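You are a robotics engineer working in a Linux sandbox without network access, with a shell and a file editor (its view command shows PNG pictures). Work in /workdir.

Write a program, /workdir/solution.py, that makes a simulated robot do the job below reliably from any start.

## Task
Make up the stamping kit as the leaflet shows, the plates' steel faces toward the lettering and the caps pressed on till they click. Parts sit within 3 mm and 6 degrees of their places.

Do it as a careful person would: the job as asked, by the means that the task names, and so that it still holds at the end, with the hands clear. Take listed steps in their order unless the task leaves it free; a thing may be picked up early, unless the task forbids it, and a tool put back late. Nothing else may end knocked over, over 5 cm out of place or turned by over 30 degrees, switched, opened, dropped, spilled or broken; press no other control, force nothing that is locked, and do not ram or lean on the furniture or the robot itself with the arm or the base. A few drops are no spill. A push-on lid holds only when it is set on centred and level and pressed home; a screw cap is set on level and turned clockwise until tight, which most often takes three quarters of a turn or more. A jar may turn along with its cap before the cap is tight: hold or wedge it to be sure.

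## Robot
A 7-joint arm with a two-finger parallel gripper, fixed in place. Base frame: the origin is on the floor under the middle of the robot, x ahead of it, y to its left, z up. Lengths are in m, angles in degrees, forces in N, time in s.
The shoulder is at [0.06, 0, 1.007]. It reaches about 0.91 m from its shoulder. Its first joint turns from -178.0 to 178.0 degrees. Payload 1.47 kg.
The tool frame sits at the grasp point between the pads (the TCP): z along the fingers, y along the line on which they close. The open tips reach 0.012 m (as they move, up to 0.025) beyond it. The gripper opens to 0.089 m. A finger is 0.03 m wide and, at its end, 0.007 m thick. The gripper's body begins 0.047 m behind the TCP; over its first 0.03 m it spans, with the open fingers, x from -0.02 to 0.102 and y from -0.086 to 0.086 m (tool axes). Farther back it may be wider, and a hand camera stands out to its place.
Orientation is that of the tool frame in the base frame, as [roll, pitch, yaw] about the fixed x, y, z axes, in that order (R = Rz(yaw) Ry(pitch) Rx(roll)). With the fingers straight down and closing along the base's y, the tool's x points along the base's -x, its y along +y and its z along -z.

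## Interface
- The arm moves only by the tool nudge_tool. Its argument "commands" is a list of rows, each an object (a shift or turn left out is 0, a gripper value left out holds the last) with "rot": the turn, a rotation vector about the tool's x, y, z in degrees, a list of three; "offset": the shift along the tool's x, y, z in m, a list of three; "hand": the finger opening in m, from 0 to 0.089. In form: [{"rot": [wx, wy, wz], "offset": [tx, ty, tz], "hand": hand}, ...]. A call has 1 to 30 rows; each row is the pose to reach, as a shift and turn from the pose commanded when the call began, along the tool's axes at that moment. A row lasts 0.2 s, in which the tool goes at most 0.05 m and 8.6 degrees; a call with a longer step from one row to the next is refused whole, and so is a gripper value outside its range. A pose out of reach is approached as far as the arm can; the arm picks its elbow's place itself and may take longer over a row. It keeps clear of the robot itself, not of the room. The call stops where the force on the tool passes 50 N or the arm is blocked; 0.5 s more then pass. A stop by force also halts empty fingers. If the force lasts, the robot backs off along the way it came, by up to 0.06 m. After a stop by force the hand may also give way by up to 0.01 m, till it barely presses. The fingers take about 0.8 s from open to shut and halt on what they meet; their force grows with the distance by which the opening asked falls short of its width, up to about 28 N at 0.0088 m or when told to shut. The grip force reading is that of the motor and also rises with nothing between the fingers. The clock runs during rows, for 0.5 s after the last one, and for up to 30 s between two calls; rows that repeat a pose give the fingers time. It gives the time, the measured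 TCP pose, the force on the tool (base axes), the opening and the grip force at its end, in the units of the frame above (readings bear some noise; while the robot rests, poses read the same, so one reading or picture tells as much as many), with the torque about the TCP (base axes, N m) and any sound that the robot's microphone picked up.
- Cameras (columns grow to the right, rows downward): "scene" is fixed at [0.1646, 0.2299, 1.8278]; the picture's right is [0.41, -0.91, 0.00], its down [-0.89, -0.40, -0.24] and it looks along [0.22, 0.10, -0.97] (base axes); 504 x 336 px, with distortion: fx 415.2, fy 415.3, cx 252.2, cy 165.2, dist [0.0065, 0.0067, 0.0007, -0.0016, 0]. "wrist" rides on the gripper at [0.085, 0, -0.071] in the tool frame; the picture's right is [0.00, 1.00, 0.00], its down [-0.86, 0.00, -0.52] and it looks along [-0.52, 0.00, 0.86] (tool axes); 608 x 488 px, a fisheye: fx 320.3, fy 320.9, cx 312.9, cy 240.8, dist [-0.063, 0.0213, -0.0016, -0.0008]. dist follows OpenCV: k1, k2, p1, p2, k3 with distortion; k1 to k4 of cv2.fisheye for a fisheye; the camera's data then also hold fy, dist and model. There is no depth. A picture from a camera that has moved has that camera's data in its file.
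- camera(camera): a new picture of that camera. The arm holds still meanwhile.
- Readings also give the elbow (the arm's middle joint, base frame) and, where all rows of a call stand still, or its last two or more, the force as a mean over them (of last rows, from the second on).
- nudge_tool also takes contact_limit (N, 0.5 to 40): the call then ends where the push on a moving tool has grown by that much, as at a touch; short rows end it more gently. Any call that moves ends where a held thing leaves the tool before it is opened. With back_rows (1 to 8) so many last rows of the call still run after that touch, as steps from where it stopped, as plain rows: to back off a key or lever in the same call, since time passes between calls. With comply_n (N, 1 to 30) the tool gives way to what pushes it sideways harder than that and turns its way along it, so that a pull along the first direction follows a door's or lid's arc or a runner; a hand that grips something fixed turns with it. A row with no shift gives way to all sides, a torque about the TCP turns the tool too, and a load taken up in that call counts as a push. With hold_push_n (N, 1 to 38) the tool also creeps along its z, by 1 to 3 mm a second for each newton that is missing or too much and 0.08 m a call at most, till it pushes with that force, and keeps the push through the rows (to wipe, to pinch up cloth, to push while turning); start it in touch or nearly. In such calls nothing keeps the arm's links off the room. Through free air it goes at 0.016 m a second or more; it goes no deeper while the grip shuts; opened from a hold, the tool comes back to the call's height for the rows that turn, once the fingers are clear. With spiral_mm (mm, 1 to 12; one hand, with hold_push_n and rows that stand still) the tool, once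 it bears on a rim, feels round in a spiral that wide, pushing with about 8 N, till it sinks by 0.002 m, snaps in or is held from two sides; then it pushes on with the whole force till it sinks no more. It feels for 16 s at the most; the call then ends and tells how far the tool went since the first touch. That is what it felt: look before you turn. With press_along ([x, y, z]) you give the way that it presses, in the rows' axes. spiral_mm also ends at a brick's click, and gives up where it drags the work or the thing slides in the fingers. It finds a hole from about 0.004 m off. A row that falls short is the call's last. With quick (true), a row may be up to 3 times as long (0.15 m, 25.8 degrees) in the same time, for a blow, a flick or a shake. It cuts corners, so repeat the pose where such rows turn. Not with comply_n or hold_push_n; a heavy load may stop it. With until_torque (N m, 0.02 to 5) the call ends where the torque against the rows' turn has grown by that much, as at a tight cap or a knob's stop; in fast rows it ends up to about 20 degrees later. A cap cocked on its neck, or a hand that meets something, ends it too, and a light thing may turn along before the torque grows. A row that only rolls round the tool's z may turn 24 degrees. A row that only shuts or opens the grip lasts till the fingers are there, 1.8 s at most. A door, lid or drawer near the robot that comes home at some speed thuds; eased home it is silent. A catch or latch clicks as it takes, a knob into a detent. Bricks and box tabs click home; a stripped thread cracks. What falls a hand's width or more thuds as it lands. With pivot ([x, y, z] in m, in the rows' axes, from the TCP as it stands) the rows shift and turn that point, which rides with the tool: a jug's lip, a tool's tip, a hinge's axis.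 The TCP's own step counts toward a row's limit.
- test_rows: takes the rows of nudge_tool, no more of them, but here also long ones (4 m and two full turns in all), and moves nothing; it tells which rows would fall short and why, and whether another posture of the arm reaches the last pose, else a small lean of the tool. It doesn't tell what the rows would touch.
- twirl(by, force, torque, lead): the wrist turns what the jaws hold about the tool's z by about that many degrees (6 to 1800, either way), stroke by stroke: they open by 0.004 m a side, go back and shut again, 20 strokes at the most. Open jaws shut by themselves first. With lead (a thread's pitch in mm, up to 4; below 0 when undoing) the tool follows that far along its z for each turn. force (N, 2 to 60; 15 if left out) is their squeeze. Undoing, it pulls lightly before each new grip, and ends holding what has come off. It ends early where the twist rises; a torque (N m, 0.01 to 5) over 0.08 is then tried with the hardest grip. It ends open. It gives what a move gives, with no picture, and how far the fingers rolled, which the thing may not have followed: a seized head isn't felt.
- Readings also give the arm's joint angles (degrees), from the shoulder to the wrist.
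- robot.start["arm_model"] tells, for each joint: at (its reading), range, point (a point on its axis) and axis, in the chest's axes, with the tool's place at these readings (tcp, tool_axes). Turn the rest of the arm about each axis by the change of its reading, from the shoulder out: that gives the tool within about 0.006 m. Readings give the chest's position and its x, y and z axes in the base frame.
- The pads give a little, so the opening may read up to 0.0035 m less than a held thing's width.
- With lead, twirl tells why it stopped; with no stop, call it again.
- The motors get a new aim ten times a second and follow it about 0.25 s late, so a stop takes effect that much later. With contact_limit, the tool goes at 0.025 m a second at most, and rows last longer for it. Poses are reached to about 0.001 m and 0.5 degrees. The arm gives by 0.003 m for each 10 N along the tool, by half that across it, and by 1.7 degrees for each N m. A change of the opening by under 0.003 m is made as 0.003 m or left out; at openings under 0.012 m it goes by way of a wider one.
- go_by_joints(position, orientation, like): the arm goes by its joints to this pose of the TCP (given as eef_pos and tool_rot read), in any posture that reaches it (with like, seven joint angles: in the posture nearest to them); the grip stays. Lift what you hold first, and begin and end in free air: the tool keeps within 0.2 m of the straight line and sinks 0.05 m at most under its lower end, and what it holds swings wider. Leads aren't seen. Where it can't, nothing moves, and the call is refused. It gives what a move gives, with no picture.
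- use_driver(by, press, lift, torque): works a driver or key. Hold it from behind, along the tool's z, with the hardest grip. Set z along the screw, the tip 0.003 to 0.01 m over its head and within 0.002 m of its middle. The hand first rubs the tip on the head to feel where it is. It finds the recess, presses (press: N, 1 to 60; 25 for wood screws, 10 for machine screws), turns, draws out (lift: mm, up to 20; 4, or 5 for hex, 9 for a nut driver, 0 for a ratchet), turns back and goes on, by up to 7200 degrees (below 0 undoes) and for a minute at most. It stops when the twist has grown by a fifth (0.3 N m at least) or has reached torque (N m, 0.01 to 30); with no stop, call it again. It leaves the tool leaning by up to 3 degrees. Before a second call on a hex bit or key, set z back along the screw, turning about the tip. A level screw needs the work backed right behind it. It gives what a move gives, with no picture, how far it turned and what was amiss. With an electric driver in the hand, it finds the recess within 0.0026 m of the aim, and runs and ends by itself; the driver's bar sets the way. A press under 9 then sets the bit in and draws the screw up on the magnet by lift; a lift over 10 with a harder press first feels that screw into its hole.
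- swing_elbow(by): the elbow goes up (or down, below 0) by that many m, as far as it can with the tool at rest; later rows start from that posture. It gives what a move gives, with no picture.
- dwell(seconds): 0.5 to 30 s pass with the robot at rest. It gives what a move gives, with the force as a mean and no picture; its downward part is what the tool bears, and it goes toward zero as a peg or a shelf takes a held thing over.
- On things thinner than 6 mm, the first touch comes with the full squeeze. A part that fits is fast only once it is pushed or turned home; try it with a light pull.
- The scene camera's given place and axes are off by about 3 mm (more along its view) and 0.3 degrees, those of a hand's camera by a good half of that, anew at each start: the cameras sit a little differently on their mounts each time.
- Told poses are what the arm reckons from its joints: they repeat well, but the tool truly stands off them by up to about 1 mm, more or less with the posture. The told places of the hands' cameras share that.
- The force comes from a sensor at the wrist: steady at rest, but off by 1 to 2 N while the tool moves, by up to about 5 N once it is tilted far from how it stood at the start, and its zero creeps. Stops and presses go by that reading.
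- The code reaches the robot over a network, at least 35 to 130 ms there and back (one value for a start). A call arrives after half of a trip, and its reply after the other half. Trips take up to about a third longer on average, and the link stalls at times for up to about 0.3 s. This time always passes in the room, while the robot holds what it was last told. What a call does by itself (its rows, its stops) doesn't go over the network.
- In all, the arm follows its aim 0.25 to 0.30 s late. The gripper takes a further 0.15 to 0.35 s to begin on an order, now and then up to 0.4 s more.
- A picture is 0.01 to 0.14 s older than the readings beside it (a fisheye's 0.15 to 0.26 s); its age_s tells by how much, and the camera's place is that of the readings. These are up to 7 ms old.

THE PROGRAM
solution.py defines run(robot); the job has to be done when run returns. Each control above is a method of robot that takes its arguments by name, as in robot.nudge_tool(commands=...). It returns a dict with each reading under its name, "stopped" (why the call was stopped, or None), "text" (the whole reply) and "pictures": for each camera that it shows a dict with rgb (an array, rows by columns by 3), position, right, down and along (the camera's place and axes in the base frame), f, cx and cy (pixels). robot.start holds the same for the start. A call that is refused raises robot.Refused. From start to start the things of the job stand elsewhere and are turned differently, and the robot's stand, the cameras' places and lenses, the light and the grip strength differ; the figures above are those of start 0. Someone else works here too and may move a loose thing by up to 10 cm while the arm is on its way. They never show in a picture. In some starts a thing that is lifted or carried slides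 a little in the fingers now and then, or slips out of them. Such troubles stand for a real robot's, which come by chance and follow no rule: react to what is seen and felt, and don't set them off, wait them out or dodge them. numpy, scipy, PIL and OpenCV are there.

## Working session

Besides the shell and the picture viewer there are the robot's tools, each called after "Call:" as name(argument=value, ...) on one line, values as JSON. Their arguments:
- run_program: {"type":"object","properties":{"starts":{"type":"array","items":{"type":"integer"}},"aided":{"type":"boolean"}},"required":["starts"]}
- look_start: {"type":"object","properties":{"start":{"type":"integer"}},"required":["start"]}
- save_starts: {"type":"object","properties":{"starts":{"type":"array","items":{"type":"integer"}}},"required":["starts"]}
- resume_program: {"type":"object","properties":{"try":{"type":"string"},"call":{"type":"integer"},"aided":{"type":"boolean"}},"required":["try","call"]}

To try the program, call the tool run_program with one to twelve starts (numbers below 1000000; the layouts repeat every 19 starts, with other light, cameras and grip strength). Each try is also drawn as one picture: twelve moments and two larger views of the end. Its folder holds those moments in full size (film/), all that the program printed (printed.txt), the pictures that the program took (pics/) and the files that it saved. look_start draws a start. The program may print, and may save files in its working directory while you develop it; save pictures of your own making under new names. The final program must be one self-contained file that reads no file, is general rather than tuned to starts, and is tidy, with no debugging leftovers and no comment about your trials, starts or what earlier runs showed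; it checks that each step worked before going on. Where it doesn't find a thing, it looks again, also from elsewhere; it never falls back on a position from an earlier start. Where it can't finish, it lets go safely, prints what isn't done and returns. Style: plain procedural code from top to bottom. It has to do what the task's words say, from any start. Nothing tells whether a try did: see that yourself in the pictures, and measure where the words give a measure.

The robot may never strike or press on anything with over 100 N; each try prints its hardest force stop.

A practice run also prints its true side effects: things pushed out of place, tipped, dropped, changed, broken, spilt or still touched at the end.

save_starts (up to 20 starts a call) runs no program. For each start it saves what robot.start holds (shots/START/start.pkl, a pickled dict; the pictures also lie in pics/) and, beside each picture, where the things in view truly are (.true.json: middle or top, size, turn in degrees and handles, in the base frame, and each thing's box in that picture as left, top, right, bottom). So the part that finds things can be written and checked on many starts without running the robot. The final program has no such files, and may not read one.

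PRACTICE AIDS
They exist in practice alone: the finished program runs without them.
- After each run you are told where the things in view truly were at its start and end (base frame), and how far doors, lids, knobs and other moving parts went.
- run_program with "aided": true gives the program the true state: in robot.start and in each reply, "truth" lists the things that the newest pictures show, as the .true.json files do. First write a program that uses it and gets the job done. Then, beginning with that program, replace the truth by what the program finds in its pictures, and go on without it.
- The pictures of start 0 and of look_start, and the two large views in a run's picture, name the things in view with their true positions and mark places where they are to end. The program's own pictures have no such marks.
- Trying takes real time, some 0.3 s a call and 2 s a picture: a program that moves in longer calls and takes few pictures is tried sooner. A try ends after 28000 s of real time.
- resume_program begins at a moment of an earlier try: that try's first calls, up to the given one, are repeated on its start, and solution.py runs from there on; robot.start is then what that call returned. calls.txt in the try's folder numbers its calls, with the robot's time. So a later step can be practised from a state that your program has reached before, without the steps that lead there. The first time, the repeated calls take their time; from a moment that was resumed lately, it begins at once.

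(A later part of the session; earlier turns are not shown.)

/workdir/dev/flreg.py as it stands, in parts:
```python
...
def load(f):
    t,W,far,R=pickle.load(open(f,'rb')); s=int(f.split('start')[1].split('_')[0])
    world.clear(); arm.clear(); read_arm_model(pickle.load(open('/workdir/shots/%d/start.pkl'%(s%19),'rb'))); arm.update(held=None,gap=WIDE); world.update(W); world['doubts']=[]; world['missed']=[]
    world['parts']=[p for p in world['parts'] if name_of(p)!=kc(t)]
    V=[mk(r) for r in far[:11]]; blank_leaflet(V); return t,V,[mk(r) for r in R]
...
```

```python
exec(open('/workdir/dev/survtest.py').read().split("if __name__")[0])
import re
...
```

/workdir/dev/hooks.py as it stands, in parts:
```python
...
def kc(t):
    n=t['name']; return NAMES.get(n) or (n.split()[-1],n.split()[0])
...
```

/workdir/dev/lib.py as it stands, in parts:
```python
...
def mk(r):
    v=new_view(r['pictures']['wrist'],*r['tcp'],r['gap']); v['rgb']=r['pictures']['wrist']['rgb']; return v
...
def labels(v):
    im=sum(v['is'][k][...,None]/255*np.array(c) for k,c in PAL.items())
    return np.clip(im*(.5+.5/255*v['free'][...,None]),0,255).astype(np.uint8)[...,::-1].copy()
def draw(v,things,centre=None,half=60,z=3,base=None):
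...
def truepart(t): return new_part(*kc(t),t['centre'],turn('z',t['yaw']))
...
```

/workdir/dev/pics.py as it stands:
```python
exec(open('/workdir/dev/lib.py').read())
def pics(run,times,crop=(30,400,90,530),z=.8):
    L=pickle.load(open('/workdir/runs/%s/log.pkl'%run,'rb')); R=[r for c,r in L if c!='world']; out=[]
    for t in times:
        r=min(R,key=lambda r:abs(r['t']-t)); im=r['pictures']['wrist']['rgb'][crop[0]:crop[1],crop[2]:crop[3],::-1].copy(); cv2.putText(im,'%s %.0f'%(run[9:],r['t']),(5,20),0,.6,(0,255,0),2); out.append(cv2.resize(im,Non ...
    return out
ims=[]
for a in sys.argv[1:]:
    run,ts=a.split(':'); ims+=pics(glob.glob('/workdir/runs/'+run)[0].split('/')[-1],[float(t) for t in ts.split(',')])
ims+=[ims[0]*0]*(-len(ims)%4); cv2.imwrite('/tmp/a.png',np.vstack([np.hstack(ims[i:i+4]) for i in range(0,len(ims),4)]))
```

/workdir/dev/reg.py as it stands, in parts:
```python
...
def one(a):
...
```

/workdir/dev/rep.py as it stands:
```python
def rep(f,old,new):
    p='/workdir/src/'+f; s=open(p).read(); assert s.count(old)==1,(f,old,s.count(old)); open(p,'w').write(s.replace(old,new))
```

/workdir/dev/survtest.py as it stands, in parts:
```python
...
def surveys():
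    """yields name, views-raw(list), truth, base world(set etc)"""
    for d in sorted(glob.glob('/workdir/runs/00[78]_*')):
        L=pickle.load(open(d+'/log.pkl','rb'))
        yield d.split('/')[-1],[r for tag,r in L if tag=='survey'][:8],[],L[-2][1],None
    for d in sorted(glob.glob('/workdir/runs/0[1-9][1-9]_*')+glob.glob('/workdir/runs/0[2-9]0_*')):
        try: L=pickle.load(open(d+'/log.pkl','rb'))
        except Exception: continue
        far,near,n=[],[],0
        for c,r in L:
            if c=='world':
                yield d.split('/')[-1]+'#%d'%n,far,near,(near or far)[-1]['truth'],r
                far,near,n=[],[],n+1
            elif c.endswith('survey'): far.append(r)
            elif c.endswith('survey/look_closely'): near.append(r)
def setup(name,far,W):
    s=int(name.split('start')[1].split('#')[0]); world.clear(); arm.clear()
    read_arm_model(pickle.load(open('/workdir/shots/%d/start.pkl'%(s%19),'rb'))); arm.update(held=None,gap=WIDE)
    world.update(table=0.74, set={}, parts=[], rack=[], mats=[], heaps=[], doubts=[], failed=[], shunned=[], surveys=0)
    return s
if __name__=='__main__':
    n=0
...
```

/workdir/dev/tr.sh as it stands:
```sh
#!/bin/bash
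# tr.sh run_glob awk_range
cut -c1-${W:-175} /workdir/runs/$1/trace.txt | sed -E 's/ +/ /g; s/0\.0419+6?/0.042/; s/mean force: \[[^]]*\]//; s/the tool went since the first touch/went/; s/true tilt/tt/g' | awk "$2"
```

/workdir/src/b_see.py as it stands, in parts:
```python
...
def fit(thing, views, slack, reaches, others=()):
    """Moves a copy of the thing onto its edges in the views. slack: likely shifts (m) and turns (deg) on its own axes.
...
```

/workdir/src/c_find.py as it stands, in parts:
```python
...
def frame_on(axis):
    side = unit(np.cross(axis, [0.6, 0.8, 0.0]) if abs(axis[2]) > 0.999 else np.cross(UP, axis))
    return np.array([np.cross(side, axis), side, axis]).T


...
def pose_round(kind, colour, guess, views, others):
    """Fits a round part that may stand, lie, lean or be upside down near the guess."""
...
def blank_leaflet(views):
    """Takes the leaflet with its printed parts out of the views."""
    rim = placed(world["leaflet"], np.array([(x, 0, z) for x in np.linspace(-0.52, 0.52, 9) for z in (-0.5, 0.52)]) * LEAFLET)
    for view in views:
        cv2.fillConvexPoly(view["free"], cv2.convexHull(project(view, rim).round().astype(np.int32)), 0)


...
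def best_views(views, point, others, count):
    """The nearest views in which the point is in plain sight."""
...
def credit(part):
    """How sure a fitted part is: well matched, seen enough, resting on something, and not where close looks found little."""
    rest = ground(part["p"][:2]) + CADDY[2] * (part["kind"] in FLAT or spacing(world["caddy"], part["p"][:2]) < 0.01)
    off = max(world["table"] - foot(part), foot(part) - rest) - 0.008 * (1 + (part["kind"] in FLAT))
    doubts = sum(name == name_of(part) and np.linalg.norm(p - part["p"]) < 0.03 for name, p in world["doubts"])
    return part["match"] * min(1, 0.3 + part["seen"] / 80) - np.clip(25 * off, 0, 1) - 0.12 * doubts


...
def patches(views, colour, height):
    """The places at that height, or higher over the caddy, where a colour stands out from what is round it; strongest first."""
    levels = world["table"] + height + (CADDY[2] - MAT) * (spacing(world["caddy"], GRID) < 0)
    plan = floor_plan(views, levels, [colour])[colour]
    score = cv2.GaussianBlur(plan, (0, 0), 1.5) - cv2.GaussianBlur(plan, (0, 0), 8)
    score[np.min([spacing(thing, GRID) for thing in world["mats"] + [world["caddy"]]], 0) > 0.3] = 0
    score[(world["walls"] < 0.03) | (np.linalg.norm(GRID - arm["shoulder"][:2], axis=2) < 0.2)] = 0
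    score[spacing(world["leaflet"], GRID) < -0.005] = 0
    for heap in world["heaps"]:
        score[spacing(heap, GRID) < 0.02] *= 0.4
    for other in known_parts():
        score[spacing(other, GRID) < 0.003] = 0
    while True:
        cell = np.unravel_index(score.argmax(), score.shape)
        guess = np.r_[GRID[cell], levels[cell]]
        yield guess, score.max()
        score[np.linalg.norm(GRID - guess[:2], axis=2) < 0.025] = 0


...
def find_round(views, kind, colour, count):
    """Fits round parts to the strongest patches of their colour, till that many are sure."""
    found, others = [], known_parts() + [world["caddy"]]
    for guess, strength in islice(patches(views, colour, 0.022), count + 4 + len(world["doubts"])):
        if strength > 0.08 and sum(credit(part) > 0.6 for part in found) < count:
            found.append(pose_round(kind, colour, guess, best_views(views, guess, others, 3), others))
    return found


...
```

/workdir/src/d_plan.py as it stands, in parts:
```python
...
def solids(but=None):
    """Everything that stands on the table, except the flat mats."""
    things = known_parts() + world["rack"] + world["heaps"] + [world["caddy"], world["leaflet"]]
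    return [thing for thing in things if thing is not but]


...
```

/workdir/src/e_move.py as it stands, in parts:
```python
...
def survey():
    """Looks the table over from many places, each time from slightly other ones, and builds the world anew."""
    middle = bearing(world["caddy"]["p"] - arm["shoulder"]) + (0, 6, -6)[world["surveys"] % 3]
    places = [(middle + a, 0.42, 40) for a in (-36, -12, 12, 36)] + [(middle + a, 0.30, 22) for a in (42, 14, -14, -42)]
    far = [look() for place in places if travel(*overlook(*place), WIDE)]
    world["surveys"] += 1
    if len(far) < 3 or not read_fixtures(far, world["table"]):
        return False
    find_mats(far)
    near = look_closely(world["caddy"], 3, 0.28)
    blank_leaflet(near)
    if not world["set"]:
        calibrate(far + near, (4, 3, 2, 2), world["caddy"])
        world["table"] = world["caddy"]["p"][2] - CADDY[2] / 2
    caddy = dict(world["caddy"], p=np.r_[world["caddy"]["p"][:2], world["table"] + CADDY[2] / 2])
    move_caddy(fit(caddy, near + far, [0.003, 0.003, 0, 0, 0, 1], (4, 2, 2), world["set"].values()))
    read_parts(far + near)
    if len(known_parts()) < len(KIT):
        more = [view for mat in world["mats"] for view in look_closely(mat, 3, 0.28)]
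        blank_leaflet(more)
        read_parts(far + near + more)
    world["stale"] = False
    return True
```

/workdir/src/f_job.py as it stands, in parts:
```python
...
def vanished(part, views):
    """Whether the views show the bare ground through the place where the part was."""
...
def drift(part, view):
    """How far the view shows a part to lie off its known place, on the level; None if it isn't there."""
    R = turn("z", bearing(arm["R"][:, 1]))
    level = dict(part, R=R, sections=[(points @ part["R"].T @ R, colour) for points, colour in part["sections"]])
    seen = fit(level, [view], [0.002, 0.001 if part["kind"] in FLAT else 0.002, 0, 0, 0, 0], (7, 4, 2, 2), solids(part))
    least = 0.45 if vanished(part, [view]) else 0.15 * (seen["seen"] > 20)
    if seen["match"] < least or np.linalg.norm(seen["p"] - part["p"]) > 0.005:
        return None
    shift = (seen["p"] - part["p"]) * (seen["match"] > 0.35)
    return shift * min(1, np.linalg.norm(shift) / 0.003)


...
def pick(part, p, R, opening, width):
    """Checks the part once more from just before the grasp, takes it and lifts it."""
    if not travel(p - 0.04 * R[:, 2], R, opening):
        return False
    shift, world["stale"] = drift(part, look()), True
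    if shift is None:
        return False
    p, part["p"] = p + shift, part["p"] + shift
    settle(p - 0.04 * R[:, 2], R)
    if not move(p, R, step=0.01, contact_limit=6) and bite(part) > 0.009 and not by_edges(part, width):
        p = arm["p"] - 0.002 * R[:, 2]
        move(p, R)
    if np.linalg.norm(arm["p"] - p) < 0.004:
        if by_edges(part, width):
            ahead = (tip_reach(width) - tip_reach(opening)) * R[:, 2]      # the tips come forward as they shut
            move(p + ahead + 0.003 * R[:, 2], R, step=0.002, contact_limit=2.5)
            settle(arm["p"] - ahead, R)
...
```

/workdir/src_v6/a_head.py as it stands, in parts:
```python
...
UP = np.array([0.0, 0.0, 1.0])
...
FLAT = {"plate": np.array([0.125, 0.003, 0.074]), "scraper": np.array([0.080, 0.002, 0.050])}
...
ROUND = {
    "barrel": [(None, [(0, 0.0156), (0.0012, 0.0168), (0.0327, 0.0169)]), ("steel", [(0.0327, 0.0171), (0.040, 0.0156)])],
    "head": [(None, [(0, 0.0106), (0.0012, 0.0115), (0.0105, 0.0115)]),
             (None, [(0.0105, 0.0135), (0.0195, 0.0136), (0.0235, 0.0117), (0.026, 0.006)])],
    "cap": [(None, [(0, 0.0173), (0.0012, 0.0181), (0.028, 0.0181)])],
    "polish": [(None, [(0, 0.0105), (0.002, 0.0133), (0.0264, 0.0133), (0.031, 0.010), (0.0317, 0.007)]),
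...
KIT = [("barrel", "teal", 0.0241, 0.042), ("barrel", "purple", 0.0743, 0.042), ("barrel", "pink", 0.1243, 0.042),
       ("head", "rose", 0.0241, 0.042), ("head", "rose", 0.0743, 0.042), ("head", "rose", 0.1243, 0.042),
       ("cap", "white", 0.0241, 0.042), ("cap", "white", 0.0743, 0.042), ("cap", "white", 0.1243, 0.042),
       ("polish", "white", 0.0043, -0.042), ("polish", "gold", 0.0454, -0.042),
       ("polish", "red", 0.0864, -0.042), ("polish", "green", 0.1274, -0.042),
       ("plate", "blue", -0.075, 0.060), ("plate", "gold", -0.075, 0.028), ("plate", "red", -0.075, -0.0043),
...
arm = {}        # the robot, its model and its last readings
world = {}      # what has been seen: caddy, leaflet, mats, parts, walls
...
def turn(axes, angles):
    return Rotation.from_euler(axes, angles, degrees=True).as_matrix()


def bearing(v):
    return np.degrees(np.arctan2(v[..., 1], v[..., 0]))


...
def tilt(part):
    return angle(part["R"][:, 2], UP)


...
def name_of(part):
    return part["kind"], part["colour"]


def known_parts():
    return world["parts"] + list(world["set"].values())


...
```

```bash
cd /workdir; W=190 dev/tr.sh 032_start217 '/step 7/,/step 9/' | grep -v "call [0-9]" | head -50; echo; W=190 dev/tr.sh 032_start221 '/step 4/,/step 9/' | grep -v "call [0-9]" | head -44; wc -l /tmp/reg_new.txt
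```

```text
 715.3 examine True white cap [0.430 -0.380 0.762] tilt 0 m 0.84 n 96
 715.3 plan 6.7 ('head -47 tilt 0', 'open 0.051 w 0.036', False, 'head -90 tilt 0')
 724.8 drift [-0. 0.1 0. ]
 729.8 grip 0.000 -> 0.0348
 731.4 pick True gap 0.0348 white cap [0.430 -0.380 0.802] tilt 0 m 0.84 n 96
 734.4 DROPPED [ 478.9 -212.2 864.3]
 738.8 travel failed [0.481, -0.169, 0.869] head -90 tilt 0 [0.479, -0.213, 0.864]
 738.8 insert False
 793.4 SURVEY True mount [-0.6 0.2 -0.2 -2.8 -1.6 -1. ] caddy m 0.80 err [-0. 0.7 -0.2] dyaw -0.1 leaflet 0.85 mats 2 heaps 1 parts 10 set 7
 793.4 orange scraper [0.422 0.194 0.785] tilt 2 m 0.61 n 204 | err [-0.8 -0. 12.5] tt 0 dyaw 0
 831.1 examine True white cap [0.437 -0.482 0.759] tilt 23 m 0.69 n 142
 831.1 plan 3.8 ('head -90 tilt 15', 'open 0.051 w 0.036', [0.406, -0.39, 0.779], 'head -135 tilt 8')
 847.9 drift [-0. 0.5 0. ]
 854.7 grip 0.000 -> 0.0355
 856.3 pick True gap 0.0355 white cap [0.437 -0.481 0.799] tilt 23 m 0.69 n 142
 866.1 put_down held False white cap [0.404 -0.392 0.761] tilt 0 m 0.69 n 142
 879.1 examine True white cap [0.403 -0.392 0.762] tilt 0 m 0.99 n 96
 879.1 plan 6.8 ('head -47 tilt 0', 'open 0.051 w 0.036', False, 'head -90 tilt 0')
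 887.7 drift [-0.1 0. 0. ]
 894.0 grip 0.000 -> 0.0355
 895.5 pick True gap 0.0355 white cap [0.403 -0.392 0.802] tilt 0 m 0.99 n 96
 900.6 aim True caddy m 0.77 err [-0.6 0.5 0.2] dyaw 0.0 held white cap [0.483 -0.169 0.850] tilt 0 m 0.99 n 96 || err [-0.9 0.2 0.2] tt 0
 911.6 confirm white cap [0.481 -0.168 0.800] tilt 0 m 0.64 n 35
 911.6 insert True
 925.0 press True
 936.7 REFUSED go_by_joints it found no way there; nothing moved
 936.7 swing_to False
 936.7 travel failed [0.744, 0.128, 0.832] head 19 tilt 31 [0.71, 0.072, 1.042]
 951.8 examine True white cap [0.748 0.070 0.741] tilt 52 m 0.32 n 142
 951.8 plan inf None
 966.5 examine True white cap [0.749 0.069 0.741] tilt 51 m 0.36 n 142
 966.5 plan inf None
 966.5 drag inf False
 984.0 examine False white cap [0.749 0.069 0.741] tilt 51 m 0.36 n 142
1040.4 SURVEY True mount [-0.6 0.2 -0.2 -2.8 -1.6 -1. ] caddy m 0.80 err [ 0. 0.6 -0.2] dyaw -0.1 leaflet 0.85 mats 2 heaps 1 parts 9 set 8
1040.4 red plate [0.494 0.195 0.789] tilt 6 m 0.55 n 312 | err [3. 2.5 3.8] tt 0 dyaw -0
1040.4 orange scraper [0.422 0.194 0.786] tilt 1 m 0.69 n 204 | err [-1. 0.1 12.5] tt 0 dyaw 0
1040.4 white cap [0.322 0.051 0.750] tilt 94 m 0.27 n 124
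1089.9 examine False white cap [0.322 0.051 0.750] tilt 94 m 0.27 n 124
1146.3 SURVEY True mount [-0.6 0.2 -0.2 -2.8 -1.6 -1. ] caddy m 0.81 err [-0.1 0.5 -0.2] dyaw -0.1 leaflet 0.86 mats 2 heaps 1 parts 9 set 8
1146.3 blue plate [0.455 0.194 0.792] tilt 3 m 0.60 n 271 | err [-1.7 -0.1 7.3] tt 0 dyaw -0
1146.3 orange scraper [0.422 0.194 0.785] tilt 2 m 0.62 n 204 | err [-0.7 -0. 12. ] tt 0 dyaw 0
1199.7 examine False white cap [0.633 0.060 0.769] tilt 81 m 0.54 n 80
1261.3 SURVEY True mount [-0.6 0.2 -0.2 -2.8 -1.6 -1. ] caddy m 0.79 err [-0.1 0.6 -0.2] dyaw -0.1 leaflet 0.85 mats 2 heaps 1 parts 9 set 8
1261.3 blue plate [0.456 0.194 0.793] tilt 1 m 0.61 n 312 | err [-1.1 -0.3 7.7] tt 0 dyaw -0
1261.3 orange scraper [0.422 0.194 0.786] tilt 2 m 0.63 n 204 | err [-0.9 0.1 13.5] tt 0 dyaw 0
1261.3 white cap [0.633 0.060 0.769] tilt 81 m 0.40 n 88
1315.5 examine False white cap [0.633 0.060 0.769] tilt 81 m 0.40 n 88

 415.5 examine True rose head [0.665 -0.098 0.753] tilt 89 m 0.76 n 161 | err [-0.2 -0.3 -0. ] tt 90
 415.5 plan 17.0 ('head 54 tilt 59', 'open 0.042 w 0.027', [0.232, 0.536, 0.77], 'head 75 tilt 26')
 432.9 drift [-0.4 -0.5 -0. ]
 439.6 grip 0.000 -> 0.0252
 441.2 pick True gap 0.0252 rose head [0.664 -0.098 0.793] tilt 89 m 0.76 n 161 | err [-1. -0. -1.2] tt 90
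 444.4 DROPPED [623. 185.4 905.4]
 448.6 travel failed [0.232, 0.536, 0.8] head 75 tilt 26 [0.623, 0.185, 0.905]
 448.6 put_down held False rose head [0.664 -0.099 0.753] tilt 89 m 0.76 n 161 | err [-0.6 -0.8 -0. ] tt 90
 506.5 SURVEY True mount [-1.4 1.9 2.3 -4.6 3.6 -1. ] caddy m 0.77 err [-0.1 -1.1 -0.6] dyaw 0.1 leaflet 0.96 mats 2 heaps 1 parts 13 set 4
 506.5 gold plate [0.421 0.479 0.785] tilt 2 m 0.43 n 814 | err [0.3 1.5 0.5] tt 0 dyaw -0
 506.5 orange scraper [0.351 0.403 0.779] tilt 4 m 0.80 n 204 | err [0.2 0.2 5.6] tt 0 dyaw 0
 506.5 rose head [0.869 0.001 0.742] tilt 107 m 0.38 n 151
 545.8 examine True rose head [0.727 0.138 0.753] tilt 88 m 0.77 n 166 | err [-0.3 -0.3 -1. ] tt 90
 545.8 plan 63.9 ('head -51 tilt 2', 'open 0.041 w 0.026', [0.222, 0.53, 0.774], 'head 120 tilt 0')
 556.9 drift [-0.3 0.5 -0. ]
 563.0 grip 0.000 -> 0.0244
 564.6 pick True gap 0.0244 rose head [0.725 0.139 0.794] tilt 88 m 0.77 n 166 | err [-0.2 0.8 -0.1] tt 90
 578.0 put_down held False rose head [0.228 0.519 0.753] tilt 90 m 0.77 n 166 | err [ 0.2 -0.2 0.4] tt 90
 601.3 examine True rose head [0.228 0.519 0.753] tilt 92 m 0.83 n 166 | err [-0.3 -0.4 0.2] tt 90
 601.3 plan 24.7 ('head 29 tilt 32', 'open 0.042 w 0.027', [0.229, 0.584, 0.768], 'head 180 tilt 56')
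 615.4 drift [-0. 0.1 0. ]
 622.1 grip 0.000 -> 0.0252
 623.7 pick True gap 0.0252 rose head [0.228 0.518 0.794] tilt 92 m 0.83 n 166 | err [-0.5 -0.3 -0.4] tt 90
 638.4 put_down held False rose head [0.213 0.584 0.753] tilt 0 m 0.83 n 166 | err [ 0.2 -0.1 -0.1] tt 0
 655.0 examine True rose head [0.213 0.584 0.752] tilt 0 m 1.02 n 100 | err [ 0.1 -0.4 -0.6] tt 0
 655.0 plan 10.3 ('head 73 tilt 0', 'open 0.042 w 0.027', False, 'head -39 tilt 0')
 665.6 drift [-0.2 -0.3 0. ]
 672.3 grip 0.000 -> 0.0260
 673.9 pick True gap 0.026 rose head [0.212 0.583 0.793] tilt 0 m 1.02 n 100 | err [-1.2 -0.4 0.3] tt 0
 679.9 aim True caddy m 0.74 err [1.3 0.5 0.6] dyaw -0.1 held rose head [0.460 0.196 0.834] tilt 0 m 1.02 n 100 | err [0. 0.2 0.5] tt 0 || err [0.8 0.3 0.6] tt 0
 692.2 confirm rose head [0.458 0.195 0.796] tilt 0 m 0.89 n 33 | err [-0.6 0.2 -0.6] tt 0
 692.2 insert True
 716.6 examine False rose head [0.869 0.001 0.742] tilt 107 m 0.38 n 151
 774.1 SURVEY True mount [-1.4 1.9 2.3 -4.6 3.6 -1. ] caddy m 0.78 err [-0.1 -1.1 -0.6] dyaw 0.0 leaflet 0.94 mats 2 heaps 1 parts 12 set 5
 774.1 orange scraper [0.351 0.403 0.779] tilt 4 m 0.82 n 204 | err [-0.1 -0.1 6.1] tt 0 dyaw 0
 774.1 rose head [0.473 0.447 0.744] tilt 111 m 0.27 n 134
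 811.1 examine True rose head [0.465 0.452 0.747] tilt 98 m 0.55 n 41
 811.1 plan inf None
 835.8 examine True rose head [0.464 0.453 0.746] tilt 93 m 0.44 n 34
 835.8 plan inf None
 835.8 drag inf False
 864.5 examine True rose head [0.467 0.450 0.749] tilt 74 m 0.57 n 59
 864.5 plan inf None
 864.5 drag inf False
43 /tmp/reg_new.txt
```

```bash
cd /workdir; F='grep -v "call [0-9]\|plate \[\|scraper \[\|drift \[-\?0"'; W=150 dev/tr.sh 032_start219 '/DROPPED/&&++n==2{f=1} /step 2/{f=0} f' | eval $F | head -30; echo; W=150 dev/tr.sh 032_start219 '/step 8/,/step 9/' | eval $F | head -30; echo;  W=150 dev/tr.sh 032_start218 '/DROPPED/&&++n==1{f=1} /step 5/{f=0} f' | eval $F | head -30
```

```text
 449.0 DROPPED [479.7 222.2 859.5]
 453.3 travel failed [0.441, 0.252, 0.842] head 45 tilt 0 [0.479, 0.222, 0.859]
 453.3 insert False
 511.2 SURVEY True mount [ 0.4 0.9 -3.1 -3.3 1.6 1. ] caddy m 0.80 err [ 0.1 -0.1 -0.3] dyaw -0.1 leaflet 0.85 mats 2 heaps 1 parts 16 set 1
 511.2 purple barrel [0.400 0.845 0.758] tilt 23 m 0.35 n 195 | err [-147. 687.7 -2.3] tt 0
 553.0 examine False purple barrel [0.400 0.845 0.758] tilt 23 m 0.35 n 195 | err [-147. 687.7 -2.3] tt 0
 614.0 SURVEY True mount [ 0.4 0.9 -3.1 -3.3 1.6 1. ] caddy m 0.82 err [ 0.1 0. -0.3] dyaw -0.1 leaflet 0.86 mats 2 heaps 1 parts 16 set 1
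 614.0 purple barrel [0.261 0.808 0.762] tilt 150 m 0.34 n 199 | err [-285.5 650.9 2. ] tt 0
 664.1 examine True purple barrel [0.270 0.810 0.770] tilt 88 m 0.43 n 24 | err [-277.5 652.8 9.6] tt 0
 664.1 plan inf None
 694.7 examine False purple barrel [0.270 0.810 0.770] tilt 88 m 0.43 n 24 | err [-277.5 652.8 9.6] tt 0
 755.2 SURVEY True mount [ 0.4 0.9 -3.1 -3.3 1.6 1. ] caddy m 0.81 err [ 0.2 -0. -0.3] dyaw -0.1 leaflet 0.85 mats 2 heaps 1 parts 16 set 1
 755.2 purple barrel [0.398 0.841 0.760] tilt 24 m 0.35 n 210 | err [-148.5 684.4 0.3] tt 0
 797.9 examine False purple barrel [0.398 0.841 0.760] tilt 24 m 0.35 n 210 | err [-148.5 684.4 0.3] tt 0
 858.4 SURVEY True mount [ 0.4 0.9 -3.1 -3.3 1.6 1. ] caddy m 0.81 err [ 0. -0. -0.3] dyaw -0.1 leaflet 0.85 mats 2 heaps 1 parts 16 set 1
 891.5 examine True purple barrel [0.547 0.157 0.760] tilt 0 m 0.85 n 130 | err [ 0.3 -0.1 -0.3] tt 0
 891.5 plan 4.9 ('head 13 tilt 0', 'open 0.049 w 0.034', False, 'head 45 tilt 0')
 905.8 grip 0.000 -> 0.0332
 907.4 pick True gap 0.0332 purple barrel [0.547 0.157 0.800] tilt 1 m 0.85 n 130 | err [ 0.2 0.5 -0.1] tt 0
 910.8 aim True caddy m 0.61 err [1. 0.2 0.3] dyaw -0.1 held purple barrel [0.441 0.252 0.818] tilt 0 m 0.85 n 130 | err [ 0. 0.4 -0. ] true til
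 921.6 confirm purple barrel [0.442 0.252 0.774] tilt 0 m 0.73 n 44 | err [-0.3 -0.6 -0.3] tt 0
 921.6 insert True

1519.0 examine False white cap [0.568 0.682 0.758] tilt 73 m 0.81 n 26
1576.6 SURVEY True mount [ 0.4 0.9 -3.1 -3.3 1.6 1. ] caddy m 0.79 err [ 0.2 0. -0.3] dyaw -0.1 leaflet 0.85 mats 2 heaps 1 parts 9 set 8
1610.5 examine True white cap [0.640 0.214 0.754] tilt 180 m 0.68 n 144
1610.5 plan 55.9 ('head -52 tilt 30', 'open 0.051 w 0.036', [0.664, 0.088, 0.776], 'head 105 tilt 60')
1628.7 drift None
1628.7 pick False gap 0.0508 white cap [0.640 0.214 0.754] tilt 180 m 0.68 n 144
1688.1 SURVEY True mount [ 0.4 0.9 -3.1 -3.3 1.6 1. ] caddy m 0.80 err [ 0.2 -0. -0.3] dyaw -0.1 leaflet 0.86 mats 2 heaps 1 parts 9 set 8
1721.3 examine True white cap [0.641 0.214 0.754] tilt 180 m 0.68 n 144
1721.3 plan 55.9 ('head -52 tilt 30', 'open 0.051 w 0.036', [0.664, 0.088, 0.776], 'head 105 tilt 60')
1739.2 drift None
1739.2 pick False gap 0.0508 white cap [0.641 0.214 0.754] tilt 180 m 0.68 n 144
1800.0 SURVEY True mount [ 0.4 0.9 -3.1 -3.3 1.6 1. ] caddy m 0.79 err [ 0.3 0. -0.3] dyaw -0.1 leaflet 0.86 mats 2 heaps 1 parts 9 set 8
1835.7 examine True white cap [0.640 0.214 0.754] tilt 180 m 0.66 n 144
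1835.7 plan 55.9 ('head -52 tilt 30', 'open 0.051 w 0.036', [0.664, 0.088, 0.776], 'head 105 tilt 60')
1854.6 drift None
1854.6 pick False gap 0.0508 white cap [0.640 0.214 0.754] tilt 180 m 0.66 n 144
1915.0 SURVEY True mount [ 0.4 0.9 -3.1 -3.3 1.6 1. ] caddy m 0.77 err [ 0.2 0.1 -0.3] dyaw -0.1 leaflet 0.84 mats 2 heaps 1 parts 9 set 8
1948.3 examine True white cap [0.640 0.214 0.754] tilt 180 m 0.67 n 144
1948.3 plan 55.9 ('head -52 tilt 30', 'open 0.051 w 0.036', [0.664, 0.088, 0.776], 'head 105 tilt 60')
1965.0 drift [-2.9 3.9 0. ]
1971.6 grip 0.000 -> 0.0348
1973.2 pick True gap 0.0348 white cap [0.637 0.218 0.793] tilt 180 m 0.67 n 144
1988.7 put_down held False white cap [0.660 0.103 0.764] tilt 90 m 0.67 n 144
2014.9 examine True white cap [0.661 0.100 0.766] tilt 88 m 0.76 n 144
2014.9 plan 11.4 ('head -75 tilt 58', 'open 0.051 w 0.036', [0.542, 0.155, 0.769], 'head 15 tilt 26')
2041.7 grip 0.000 -> 0.0348
2043.3 pick True gap 0.0348 white cap [0.660 0.100 0.807] tilt 87 m 0.76 n 144
2055.6 put_down held False white cap [0.533 0.152 0.756] tilt 0 m 0.76 n 144
2066.9 examine True white cap [0.534 0.152 0.754] tilt 0 m 0.92 n 96
2066.9 plan 6.8 ('head 13 tilt 0', 'open 0.051 w 0.036', False, 'head 45 tilt 0')

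 402.9 DROPPED [569.5 218. 853.4]
 407.1 travel failed [0.487, 0.34, 0.857] head 35 tilt 0 [0.57, 0.219, 0.854]
 407.1 insert False
 464.8 SURVEY True mount [ 0.5 -0.9 -3.6 0.3 6.2 -1.8] caddy m 0.81 err [-0.2 -0.4 -0.4] dyaw 0.4 leaflet 0.92 mats 2 heaps 1 parts 13 set 4
 500.3 examine True rose head [0.594 0.248 0.754] tilt 75 m 0.67 n 136 | err [-0.7 0.1 -0.3] tt 75
 500.3 plan inf None
 526.6 examine True rose head [0.594 0.248 0.754] tilt 75 m 0.77 n 141 | err [-0.8 0.1 -0.2] tt 75
 526.6 plan inf None
 526.6 drag 8 ('head 30 tilt 0', array([-155.6, -155.6, 0. ]))
 568.9 examine False rose head [0.439 0.092 0.754] tilt 75 m 0.77 n 141
 627.5 SURVEY True mount [ 0.5 -0.9 -3.6 0.3 6.2 -1.8] caddy m 0.82 err [-0.2 -0.4 -0.4] dyaw 0.4 leaflet 0.90 mats 2 heaps 1 parts 13 set 4
 661.3 examine True rose head [0.582 0.232 0.753] tilt 88 m 0.79 n 139 | err [-0.8 -0.3 -0.8] tt 90
 661.3 plan 59.4 ('head -33 tilt 2', 'open 0.036 w 0.027', [0.422, 0.434, 0.77], 'head -75 tilt 0')
 683.6 grip 0.000 -> 0.0248
 685.2 pick True gap 0.0248 rose head [0.581 0.232 0.793] tilt 89 m 0.79 n 139 | err [-1.3 0.2 0.5] tt 90
 695.5 put_down held False rose head [0.420 0.440 0.753] tilt 90 m 0.79 n 139 | err [-0.8 0.5 0.1] tt 90
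 715.1 examine True rose head [0.420 0.439 0.753] tilt 91 m 0.75 n 164 | err [-0.8 -0.5 0.3] tt 90
 715.1 plan 21.4 ('head -76 tilt 46', 'open 0.042 w 0.027', [0.26, 0.344, 0.77], 'head 180 tilt 38')
 737.8 REFUSED go_by_joints it found no way there; nothing moved
 737.8 swing_to False
 737.8 travel failed [0.41, 0.48, 0.798] head -76 tilt 46 [0.406, 0.471, 0.875]
 737.8 pick False gap 0.042 rose head [0.420 0.439 0.753] tilt 91 m 0.75 n 164 | err [-0.8 -0.5 0.3] tt 90
 757.6 examine True rose head [0.420 0.439 0.753] tilt 90 m 0.78 n 167 | err [-0.8 -0.6 0.3] tt 90
 757.6 plan 30.2 ('head 105 tilt 30', 'open 0.042 w 0.027', [0.451, 0.456, 0.768], 'head 0 tilt 56')
 772.0 drift [ 0. -0.1 0. ]
 778.2 grip 0.000 -> 0.0252
 779.8 pick True gap 0.0252 rose head [0.420 0.439 0.793] tilt 90 m 0.78 n 167 | err [ 0.3 -0.5 -0.3] tt 90
 794.8 put_down held False rose head [0.468 0.457 0.754] tilt 0 m 0.78 n 167 | err [1. 0.5 0.5] tt 0
 814.6 examine True rose head [0.467 0.456 0.753] tilt 0 m 1.06 n 98 | err [-0.2 0.3 -0.4] tt 0
 814.6 plan 11.2 ('head 173 tilt 0', 'open 0.042 w 0.027', False, 'head 34 tilt 0')
```

```bash
cd /workdir; sed -E 's/ \[[^]]*m[0-9.]+\]//g' /tmp/reg_new.txt | grep -v "n17.*\[\]$" | cut -c1-200; wc -l /tmp/reg_new.txt; pgrep -f reg.py
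```

```text
Process ForkPoolWorker-1:
Traceback (most recent call last):
BrokenPipeError: [Errno 32] Broken pipe

During handling of the above exception, another exception occurred:

Traceback (most recent call last):
BrokenPipeError: [Errno 32] Broken pipe
43 /tmp/reg_new.txt
```

```bash
cd /workdir; python3 dev/pics.py 032_start219:462,503,1600,1610,1628,1721,1739,1965; cat > dev/t219.py <<'E'
exec(open('/workdir/dev/survtest.py').read().split("if __name__")[0])
def gen(pat):
    d=glob.glob('/workdir/runs/'+pat)[0]; L=pickle.load(open(d+'/log.pkl','rb')); far,near,n=[],[],0
    for c,r in L:
        if c=='world': yield d.split('/')[-1]+'#%d'%n,far,near,r; far,near,n=[],[],n+1
        elif c.endswith('survey'): far.append(r)
        elif c.endswith('survey/look_closely'): near.append(r)
for name,far,near,W in gen('032_start219'):
    if name[-2:] in('#2','#3'):
        setup(name,far,W); world.update(W); world['parts']=[p for p in W['parts'] if name_of(p)!=('barrel','purple')]
        V=[mk(r) for r in far+near]; blank_leaflet(V); print(name,len(V),[(h['p'][:2],h['size']) for h in world['heaps']])
        others=known_parts()+[world['caddy']]
        for g,s in islice(patches(V,'purple',.022),8):
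            p=pose_round('barrel','purple',g,best_views(V,g,others,3),others); print(np.round(g,3).tolist(),'%.2f'%s,np.round(p['p'],3).tolist(),'%.0f %.2f %.2f'%(tilt(p),p['match'],credit(p)))
cv2.imwrite('/tmp/b.png',np.hstack([labels(v)[40:400,80:540] for v in (V[0],V[1],V[7])]))
E
python3 dev/t219.py
```

```text
032_start219#2 11 [(array([0.31, 0.86]), array([0.18, 0.23, 0.12]))]
[0.264, 0.808, 0.762] 0.11 [0.258, 0.822, 0.751] 117 0.31 0.21
[0.38, 0.844, 0.762] 0.10 [0.392, 0.851, 0.755] 23 0.35 0.33
[0.24, 0.828, 0.762] 0.10 [0.263, 0.81, 0.759] 149 0.32 0.32
[0.4, 0.828, 0.762] 0.09 [0.4, 0.845, 0.758] 23 0.35 0.35
[0.264, 0.896, 0.762] 0.08 [0.28, 0.934, 0.746] 74 0.28 0.10
[0.54, 0.14, 0.762] 0.08 [0.547, 0.156, 0.759] 0 0.67 0.67
[0.54, 0.172, 0.762] 0.08 [0.547, 0.156, 0.759] 0 0.65 0.65
[0.324, 0.8, 0.762] 0.07 [0.324, 0.764, 0.791] 180 0.27 -0.32
032_start219#3 11 [(array([0.32, 0.86]), array([0.18, 0.23, 0.12]))]
[0.264, 0.808, 0.762] 0.10 [0.261, 0.808, 0.762] 150 0.34 0.34
[0.38, 0.844, 0.762] 0.10 [0.399, 0.871, 0.746] 121 0.35 -0.01
[0.24, 0.828, 0.762] 0.10 [0.261, 0.808, 0.761] 150 0.33 0.33
[0.4, 0.828, 0.762] 0.09 [0.402, 0.845, 0.757] 24 0.34 0.22
[0.54, 0.172, 0.762] 0.08 [0.547, 0.156, 0.759] 0 0.69 0.69
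[0.296, 0.768, 0.762] 0.07 [0.301, 0.78, 0.767] 0 0.35 0.35
[0.268, 0.896, 0.762] 0.06 [0.268, 0.88, 0.789] 81 0.31 -0.22
[0.536, 0.144, 0.762] 0.06 [0.547, 0.156, 0.76] 0 0.71 0.71
```

View /tmp/a.png

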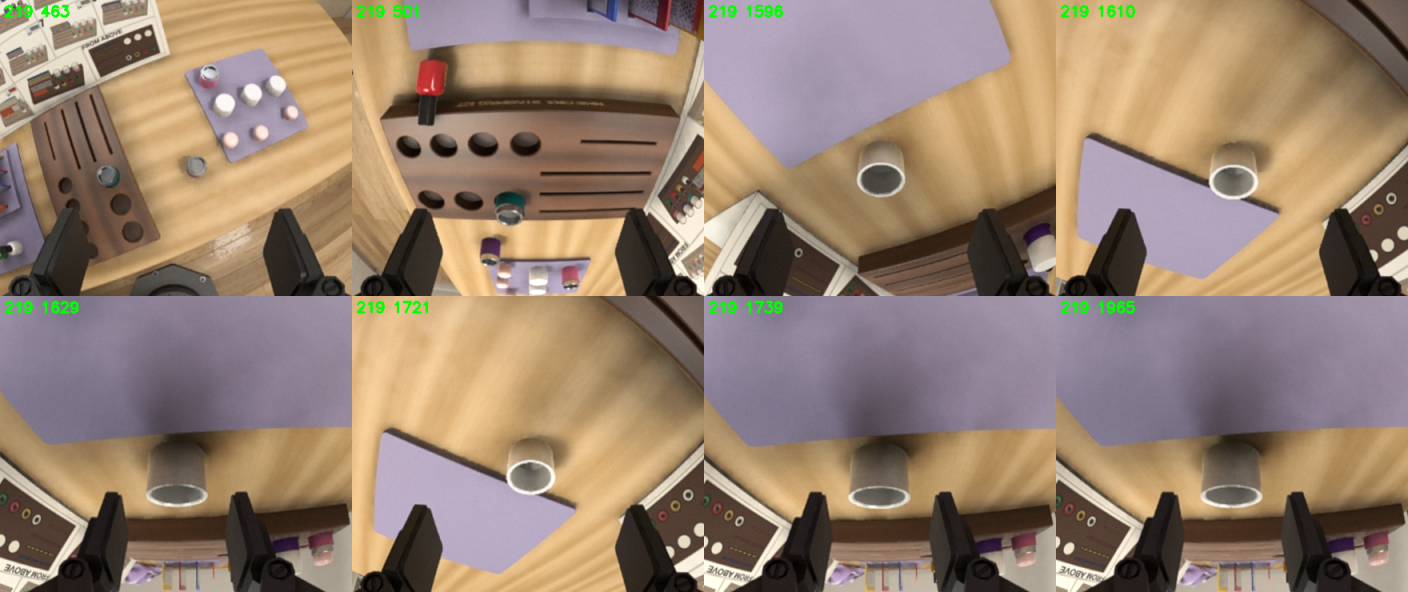

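View /tmp/b.png

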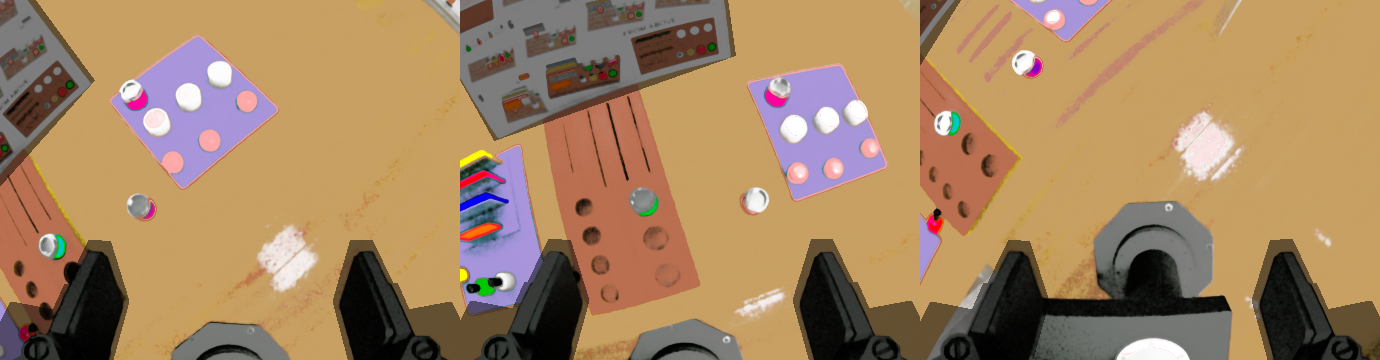

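```bash
cd /workdir; cat > dev/t219b.py <<'E'
exec(open('/workdir/dev/survtest.py').read().split("if __name__")[0])
L=pickle.load(open('/workdir/runs/032_start219/log.pkl','rb')); W=None; ims=[]
for c,r in L:
    if c=='world': W=r
    elif c.endswith('pick') and 1600<r['t']<1970:
        setup('032_start219#0',[],W); world.update(W); arm.update(p=r['tcp'][0],R=r['tcp'][1])
        part=[p for p in W['parts'] if p['kind']=='cap'][0]; part.update(p=np.array([.6403,.214,.754]),R=frame_on(-UP))
        v=mk(r); R=turn("z", bearing(arm["R"][:, 1]))
        level = dict(part, R=R, sections=[(points @ part["R"].T @ R, colour) for points, colour in part["sections"]])
        for re in ((7,4,2,2),(3,2,2)):
            s=fit(level,[v],[.002,.002,0,0,0,0],re,solids(part)); print(r['t'],re,(s['p']-part['p'])*1e3,'%.2f'%s['match'],s['seen'],vanished(part,[v]))
        ims.append(draw(v,[part],part['p'],60,3)); ims.append(draw(v,[],part['p'],60,3,labels(v)))
cv2.imwrite('/tmp/a.png',np.hstack(ims[:4]))
E
python3 dev/t219b.py
```

```text
1628.7 (7, 4, 2, 2) [-2.4   3.73  0.  ] 0.42 48 False
1628.7 (3, 2, 2) [-2.38  3.68  0.  ] 0.41 48 False
1739.2 (7, 4, 2, 2) [-3.03  4.2   0.  ] 0.41 48 False
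1739.2 (3, 2, 2) [-3.04  4.22  0.  ] 0.40 48 False
1854.6 (7, 4, 2, 2) [-2.49  4.08  0.  ] 0.43 48 False
1854.6 (3, 2, 2) [-2.48  4.07  0.  ] 0.42 48 False
1965.0 (7, 4, 2, 2) [-2.23  3.65  0.  ] 0.40 48 False
1965.0 (3, 2, 2) [-2.24  3.65  0.  ] 0.41 48 False
```

View /tmp/a.png

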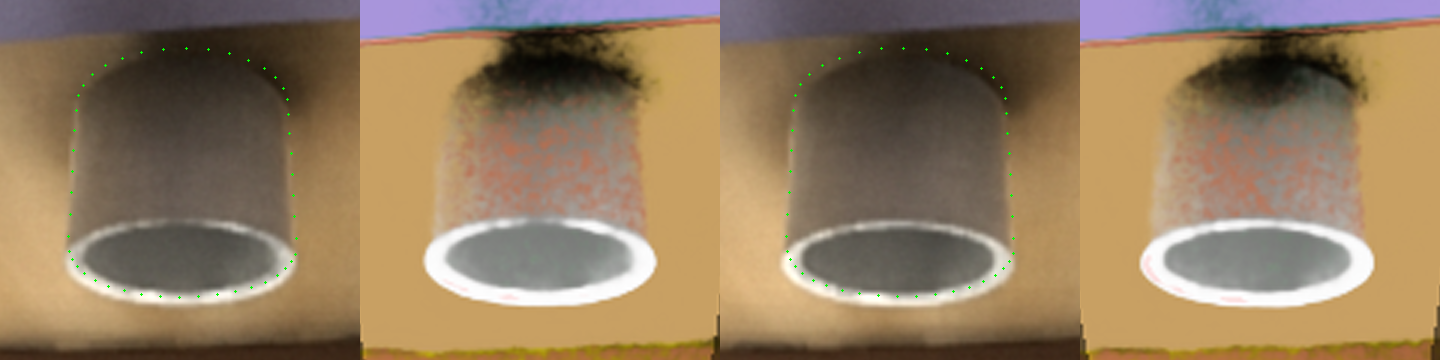

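```bash
cd /workdir; cat > /tmp/e.py <<'E'
exec(open('/workdir/dev/rep.py').read())
rep('f_job.py','''    seen = fit(level, [view], [0.002, 0.001 if part["kind"] in FLAT else 0.002, 0, 0, 0, 0], (7, 4, 2, 2), solids(part))
    least = 0.45 if vanished(part, [view]) else 0.15 * (seen["seen"] > 20)
    if seen["match"] < least or np.linalg.norm(seen["p"] - part["p"]) > 0.005:
        return None
    shift = (seen["p"] - part["p"]) * (seen["match"] > 0.35)
    return shift * min(1, np.linalg.norm(shift) / 0.003)
''','''    slack = [0.002, 0.001, 0] if part["kind"] in FLAT else [0.002, 0.002, 0.001]
    seen = fit(level, [view], slack + [0] * 3, (7, 4, 2, 2), solids(part))
    least, shift = 0.45 if vanished(part, [view]) else 0.15 * (seen["seen"] > 20), seen["p"] - part["p"]
    if seen["match"] < least or np.linalg.norm(shift) > 0.005:
        return None
    shift *= (1 - UP) * (seen["match"] > 0.35)
    return shift * min(1, np.linalg.norm(shift) / 0.003)
''')
rep('f_job.py','''    if shift is None:
        return False
''','''    if shift is None:
        world["failed"].append((p, R))
        return False
''')
rep('c_find.py','''< 0.02] *= 0.4''','''< 0.02] *= 0.2''')
rep('c_find.py','''count + 4 + len(world["doubts"])):
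        if strength > 0.08 and''','''count + 6 + len(world["doubts"])):
        if strength > 0.03 and''')
rep('e_move.py','''    if len(known_parts()) < len(KIT):
''','''    if len(world["set"]) + sum(credit(part) > 0.4 for part in world["parts"]) < len(KIT):
''')
E
python3 /tmp/e.py; sed -i 's/\[.002,.002,0,0,0,0\]/[.002,.002,.001,0,0,0]/' dev/t219b.py; python3 dev/t219b.py | grep "7, 4"
cat > dev/tdrift.py <<'E'
exec(open('/workdir/dev/survtest.py').read().split("if __name__")[0])
# drift fit with and without height slack, on true upright round parts shifted by a known amount
rng=np.random.default_rng(0); out={0:[],1:[]}
for d in sorted(glob.glob('/workdir/runs/02[69]_*')+glob.glob('/workdir/runs/032_*')):
    L=pickle.load(open(d+'/log.pkl','rb')); W=None
    for c,r in L:
        if c=='world': W=r
        elif c.endswith('pick'):
            setup(d+'#0',[],W); world.update(W); arm.update(p=r['tcp'][0],R=r['tcp'][1]); tip=arm['p']+.05*arm['R'][:,2]
            T=[t for t in r['truth'] if kc(t)[0] in ROUND and t['tilt']<2 and np.linalg.norm(t['centre']-tip)<.03]
            if not T: continue
            part=truepart(T[0]); v=mk(r); R=turn("z", bearing(arm["R"][:, 1]))
            base=fit(dict(part,R=R),[v],[.002,.002,0,0,0,0],(7,4,2,2))
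            e=np.r_[rng.normal(size=2)*.0015,0]
            for k in out:
                s=fit(dict(part,R=R,p=part['p']+e),[v],[.002,.002,.001*k,0,0,0],(7,4,2,2)); out[k].append(np.r_[(s['p']-part['p'])@R*1e3,s['match']])
for k,o in out.items(): o=np.array(o); print(k,len(o),'mean',o.mean(0),'sd',o.std(0),'max',abs(o).max(0))
E
python3 dev/tdrift.py
```

```text
1628.7 (7, 4, 2, 2) [-0.55  1.44  1.16] 0.48 48 False
1739.2 (7, 4, 2, 2) [-0.7   1.4   1.44] 0.50 48 False
1854.6 (7, 4, 2, 2) [-0.52  1.57  1.27] 0.48 48 False
1965.0 (7, 4, 2, 2) [-0.33  1.35  1.2 ] 0.47 48 False
0 187 mean [-0.13 -0.31 -0.    0.8 ] sd [0.41 0.57 0.   0.11] max [1.47 3.47 0.   0.96]
1 187 mean [-0.13 -0.33 -0.06  0.82] sd [0.41 0.48 0.58 0.11] max [1.47 3.26 1.45 0.96]
```

```bash
cd /workdir; free -g | head -2; cat > dev/reg2.py <<'E'
src=open('/workdir/dev/reg.py').read().split('jobs=[')[0]; exec(src)
def gen(d):
    L=pickle.load(open(d+'/log.pkl','rb')); far,near,n=[],[],0
    for c,r in L:
        if c=='world':
            if far: yield d.split('/')[-1]+'#%d'%n,far,near,None,r
            far,near,n=[],[],n+1
        elif c.endswith('survey'): far.append(r)
        elif c.endswith('survey/look_closely'): near.append(r)
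for pat in sys.argv[1:]:
    for d in sorted(glob.glob('/workdir/runs/'+pat)):
        for a in gen(d):
            try: print(one(a),flush=True)
            except Exception as e: print(a[0],'EXC',repr(e),flush=True)
E
python3 dev/reg2.py '032_start21[689]' '032_start220' '026_*' '023_*' > /tmp/r1.txt 2>&1 &
python3 dev/reg2.py '029_*' '024_*' '028_*' > /tmp/r2.txt 2>&1; wait; wc -l /tmp/r1.txt /tmp/r2.txt
```

```text
               total        used        free      shared  buff/cache   available
Mem:               3           0           0           0           2           3
Still running in the background as job /tmp/bash_jobs.1000/d96c9a0e7239 (pid 10141).
```

```bash
cd /workdir; wc -l /tmp/r1.txt /tmp/r2.txt; cat /tmp/r1.txt /tmp/r2.txt | sed -E 's/ \[[^]]*m[0-9.]+\]//g' | grep -v "n17.*\[\]$" | cut -c1-170
```

```text
   58 /tmp/r1.txt
   63 /tmp/r2.txt
  121 total
start216#3 ok1 n17 cad0.78 lf0.87 h1 mean1.8 mincred 0.44 ['gold plate 9mm c0.49']
start219#7 ok1 n17 cad0.83 lf0.86 h1 mean1.3 mincred 0.44 ['white cap 544mm c0.51']
start220#1 ok1 n17 cad0.84 lf0.89 h1 mean1.8 mincred 0.46 ['white polish 455mm c0.78']
start170#4 ok1 n17 cad0.63 lf0.90 h1 mean5.5 mincred 0.45 ['gold plate 9mm c0.46']
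start170#7 ok1 n17 cad0.63 lf0.89 h1 mean5.4 mincred 0.42 ['gold plate 14mm c0.42']
Traceback (most recent call last):
  File "/workdir/dev/reg2.py", line 12, in <module>
    for a in gen(d):
             ~~~^^^
  File "/workdir/dev/reg2.py", line 3, in gen
    L=pickle.load(open(d+'/log.pkl','rb')); far,near,n=[],[],0
                  ~~~~^^^^^^^^^^^^^^^^^^^
FileNotFoundError: [Errno 2] No such file or directory: '/workdir/runs/023_start114/log.pkl'
start196#1 ok1 n17 cad0.76 lf0.84 h1 mean3.4 mincred 0.44 ['blue plate 10mm c0.51', 'orange scraper 13mm c0.63']
start196#2 ok1 n17 cad0.68 lf0.85 h1 mean3.9 mincred 0.46 ['orange scraper 13mm c0.57']
start196#3 ok1 n17 cad0.60 lf0.84 h1 mean2.4 mincred 0.46 ['orange scraper 13mm c0.58']
start200#0 ok1 n17 cad0.78 lf0.83 h1 mean1.5 mincred 0.39 ['white polish 25mm c0.62']
start200#2 ok1 n17 cad0.58 lf0.74 h1 mean2.0 mincred 0.45 ['red plate 66mm c0.45']
numpy/_core/fromnumeric.py:3860: RuntimeWarning: Mean of empty slice.
  return _methods._mean(a, axis=axis, dtype=dtype,
numpy/_core/_methods.py:144: RuntimeWarning: invalid value encountered in s
  ret = ret.dtype.type(ret / rcount)
start200#4 ok1 n17 cad0.53 lf0.70 h1 meannan mincred 0.64 ['orange scraper 11mm c0.64']
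start200#5 ok1 n17 cad0.54 lf0.70 h1 meannan mincred 0.66 ['orange scraper 11mm c0.66']
start207#2 ok1 n17 cad0.60 lf0.76 h1 mean2.0 mincred 0.36 ['orange scraper 10mm c0.59']
start120#1 ok1 n16 cad0.85 lf0.81 h1 mean1.7 mincred 0.34 ['blue plate 17mm c0.35']
start120#7 ok1 n17 cad0.46 lf0.80 h1 mean2.4 mincred 0.32 ['green polish 545mm c0.32']
start120#10 ok1 n17 cad0.44 lf0.80 h1 mean2.7 mincred 0.20 ['green polish 549mm c0.37']
start120#13 ok1 n16 cad0.44 lf0.79 h1 mean1.2 mincred 0.29 []
start120#14 ok1 n15 cad0.45 lf0.79 h1 mean1.3 mincred 0.57 []
start122#2 ok1 n17 cad0.83 lf0.81 h1 mean1.3 mincred 0.54 ['orange scraper 11mm c0.58', 'red polish 26mm c0.58']
```

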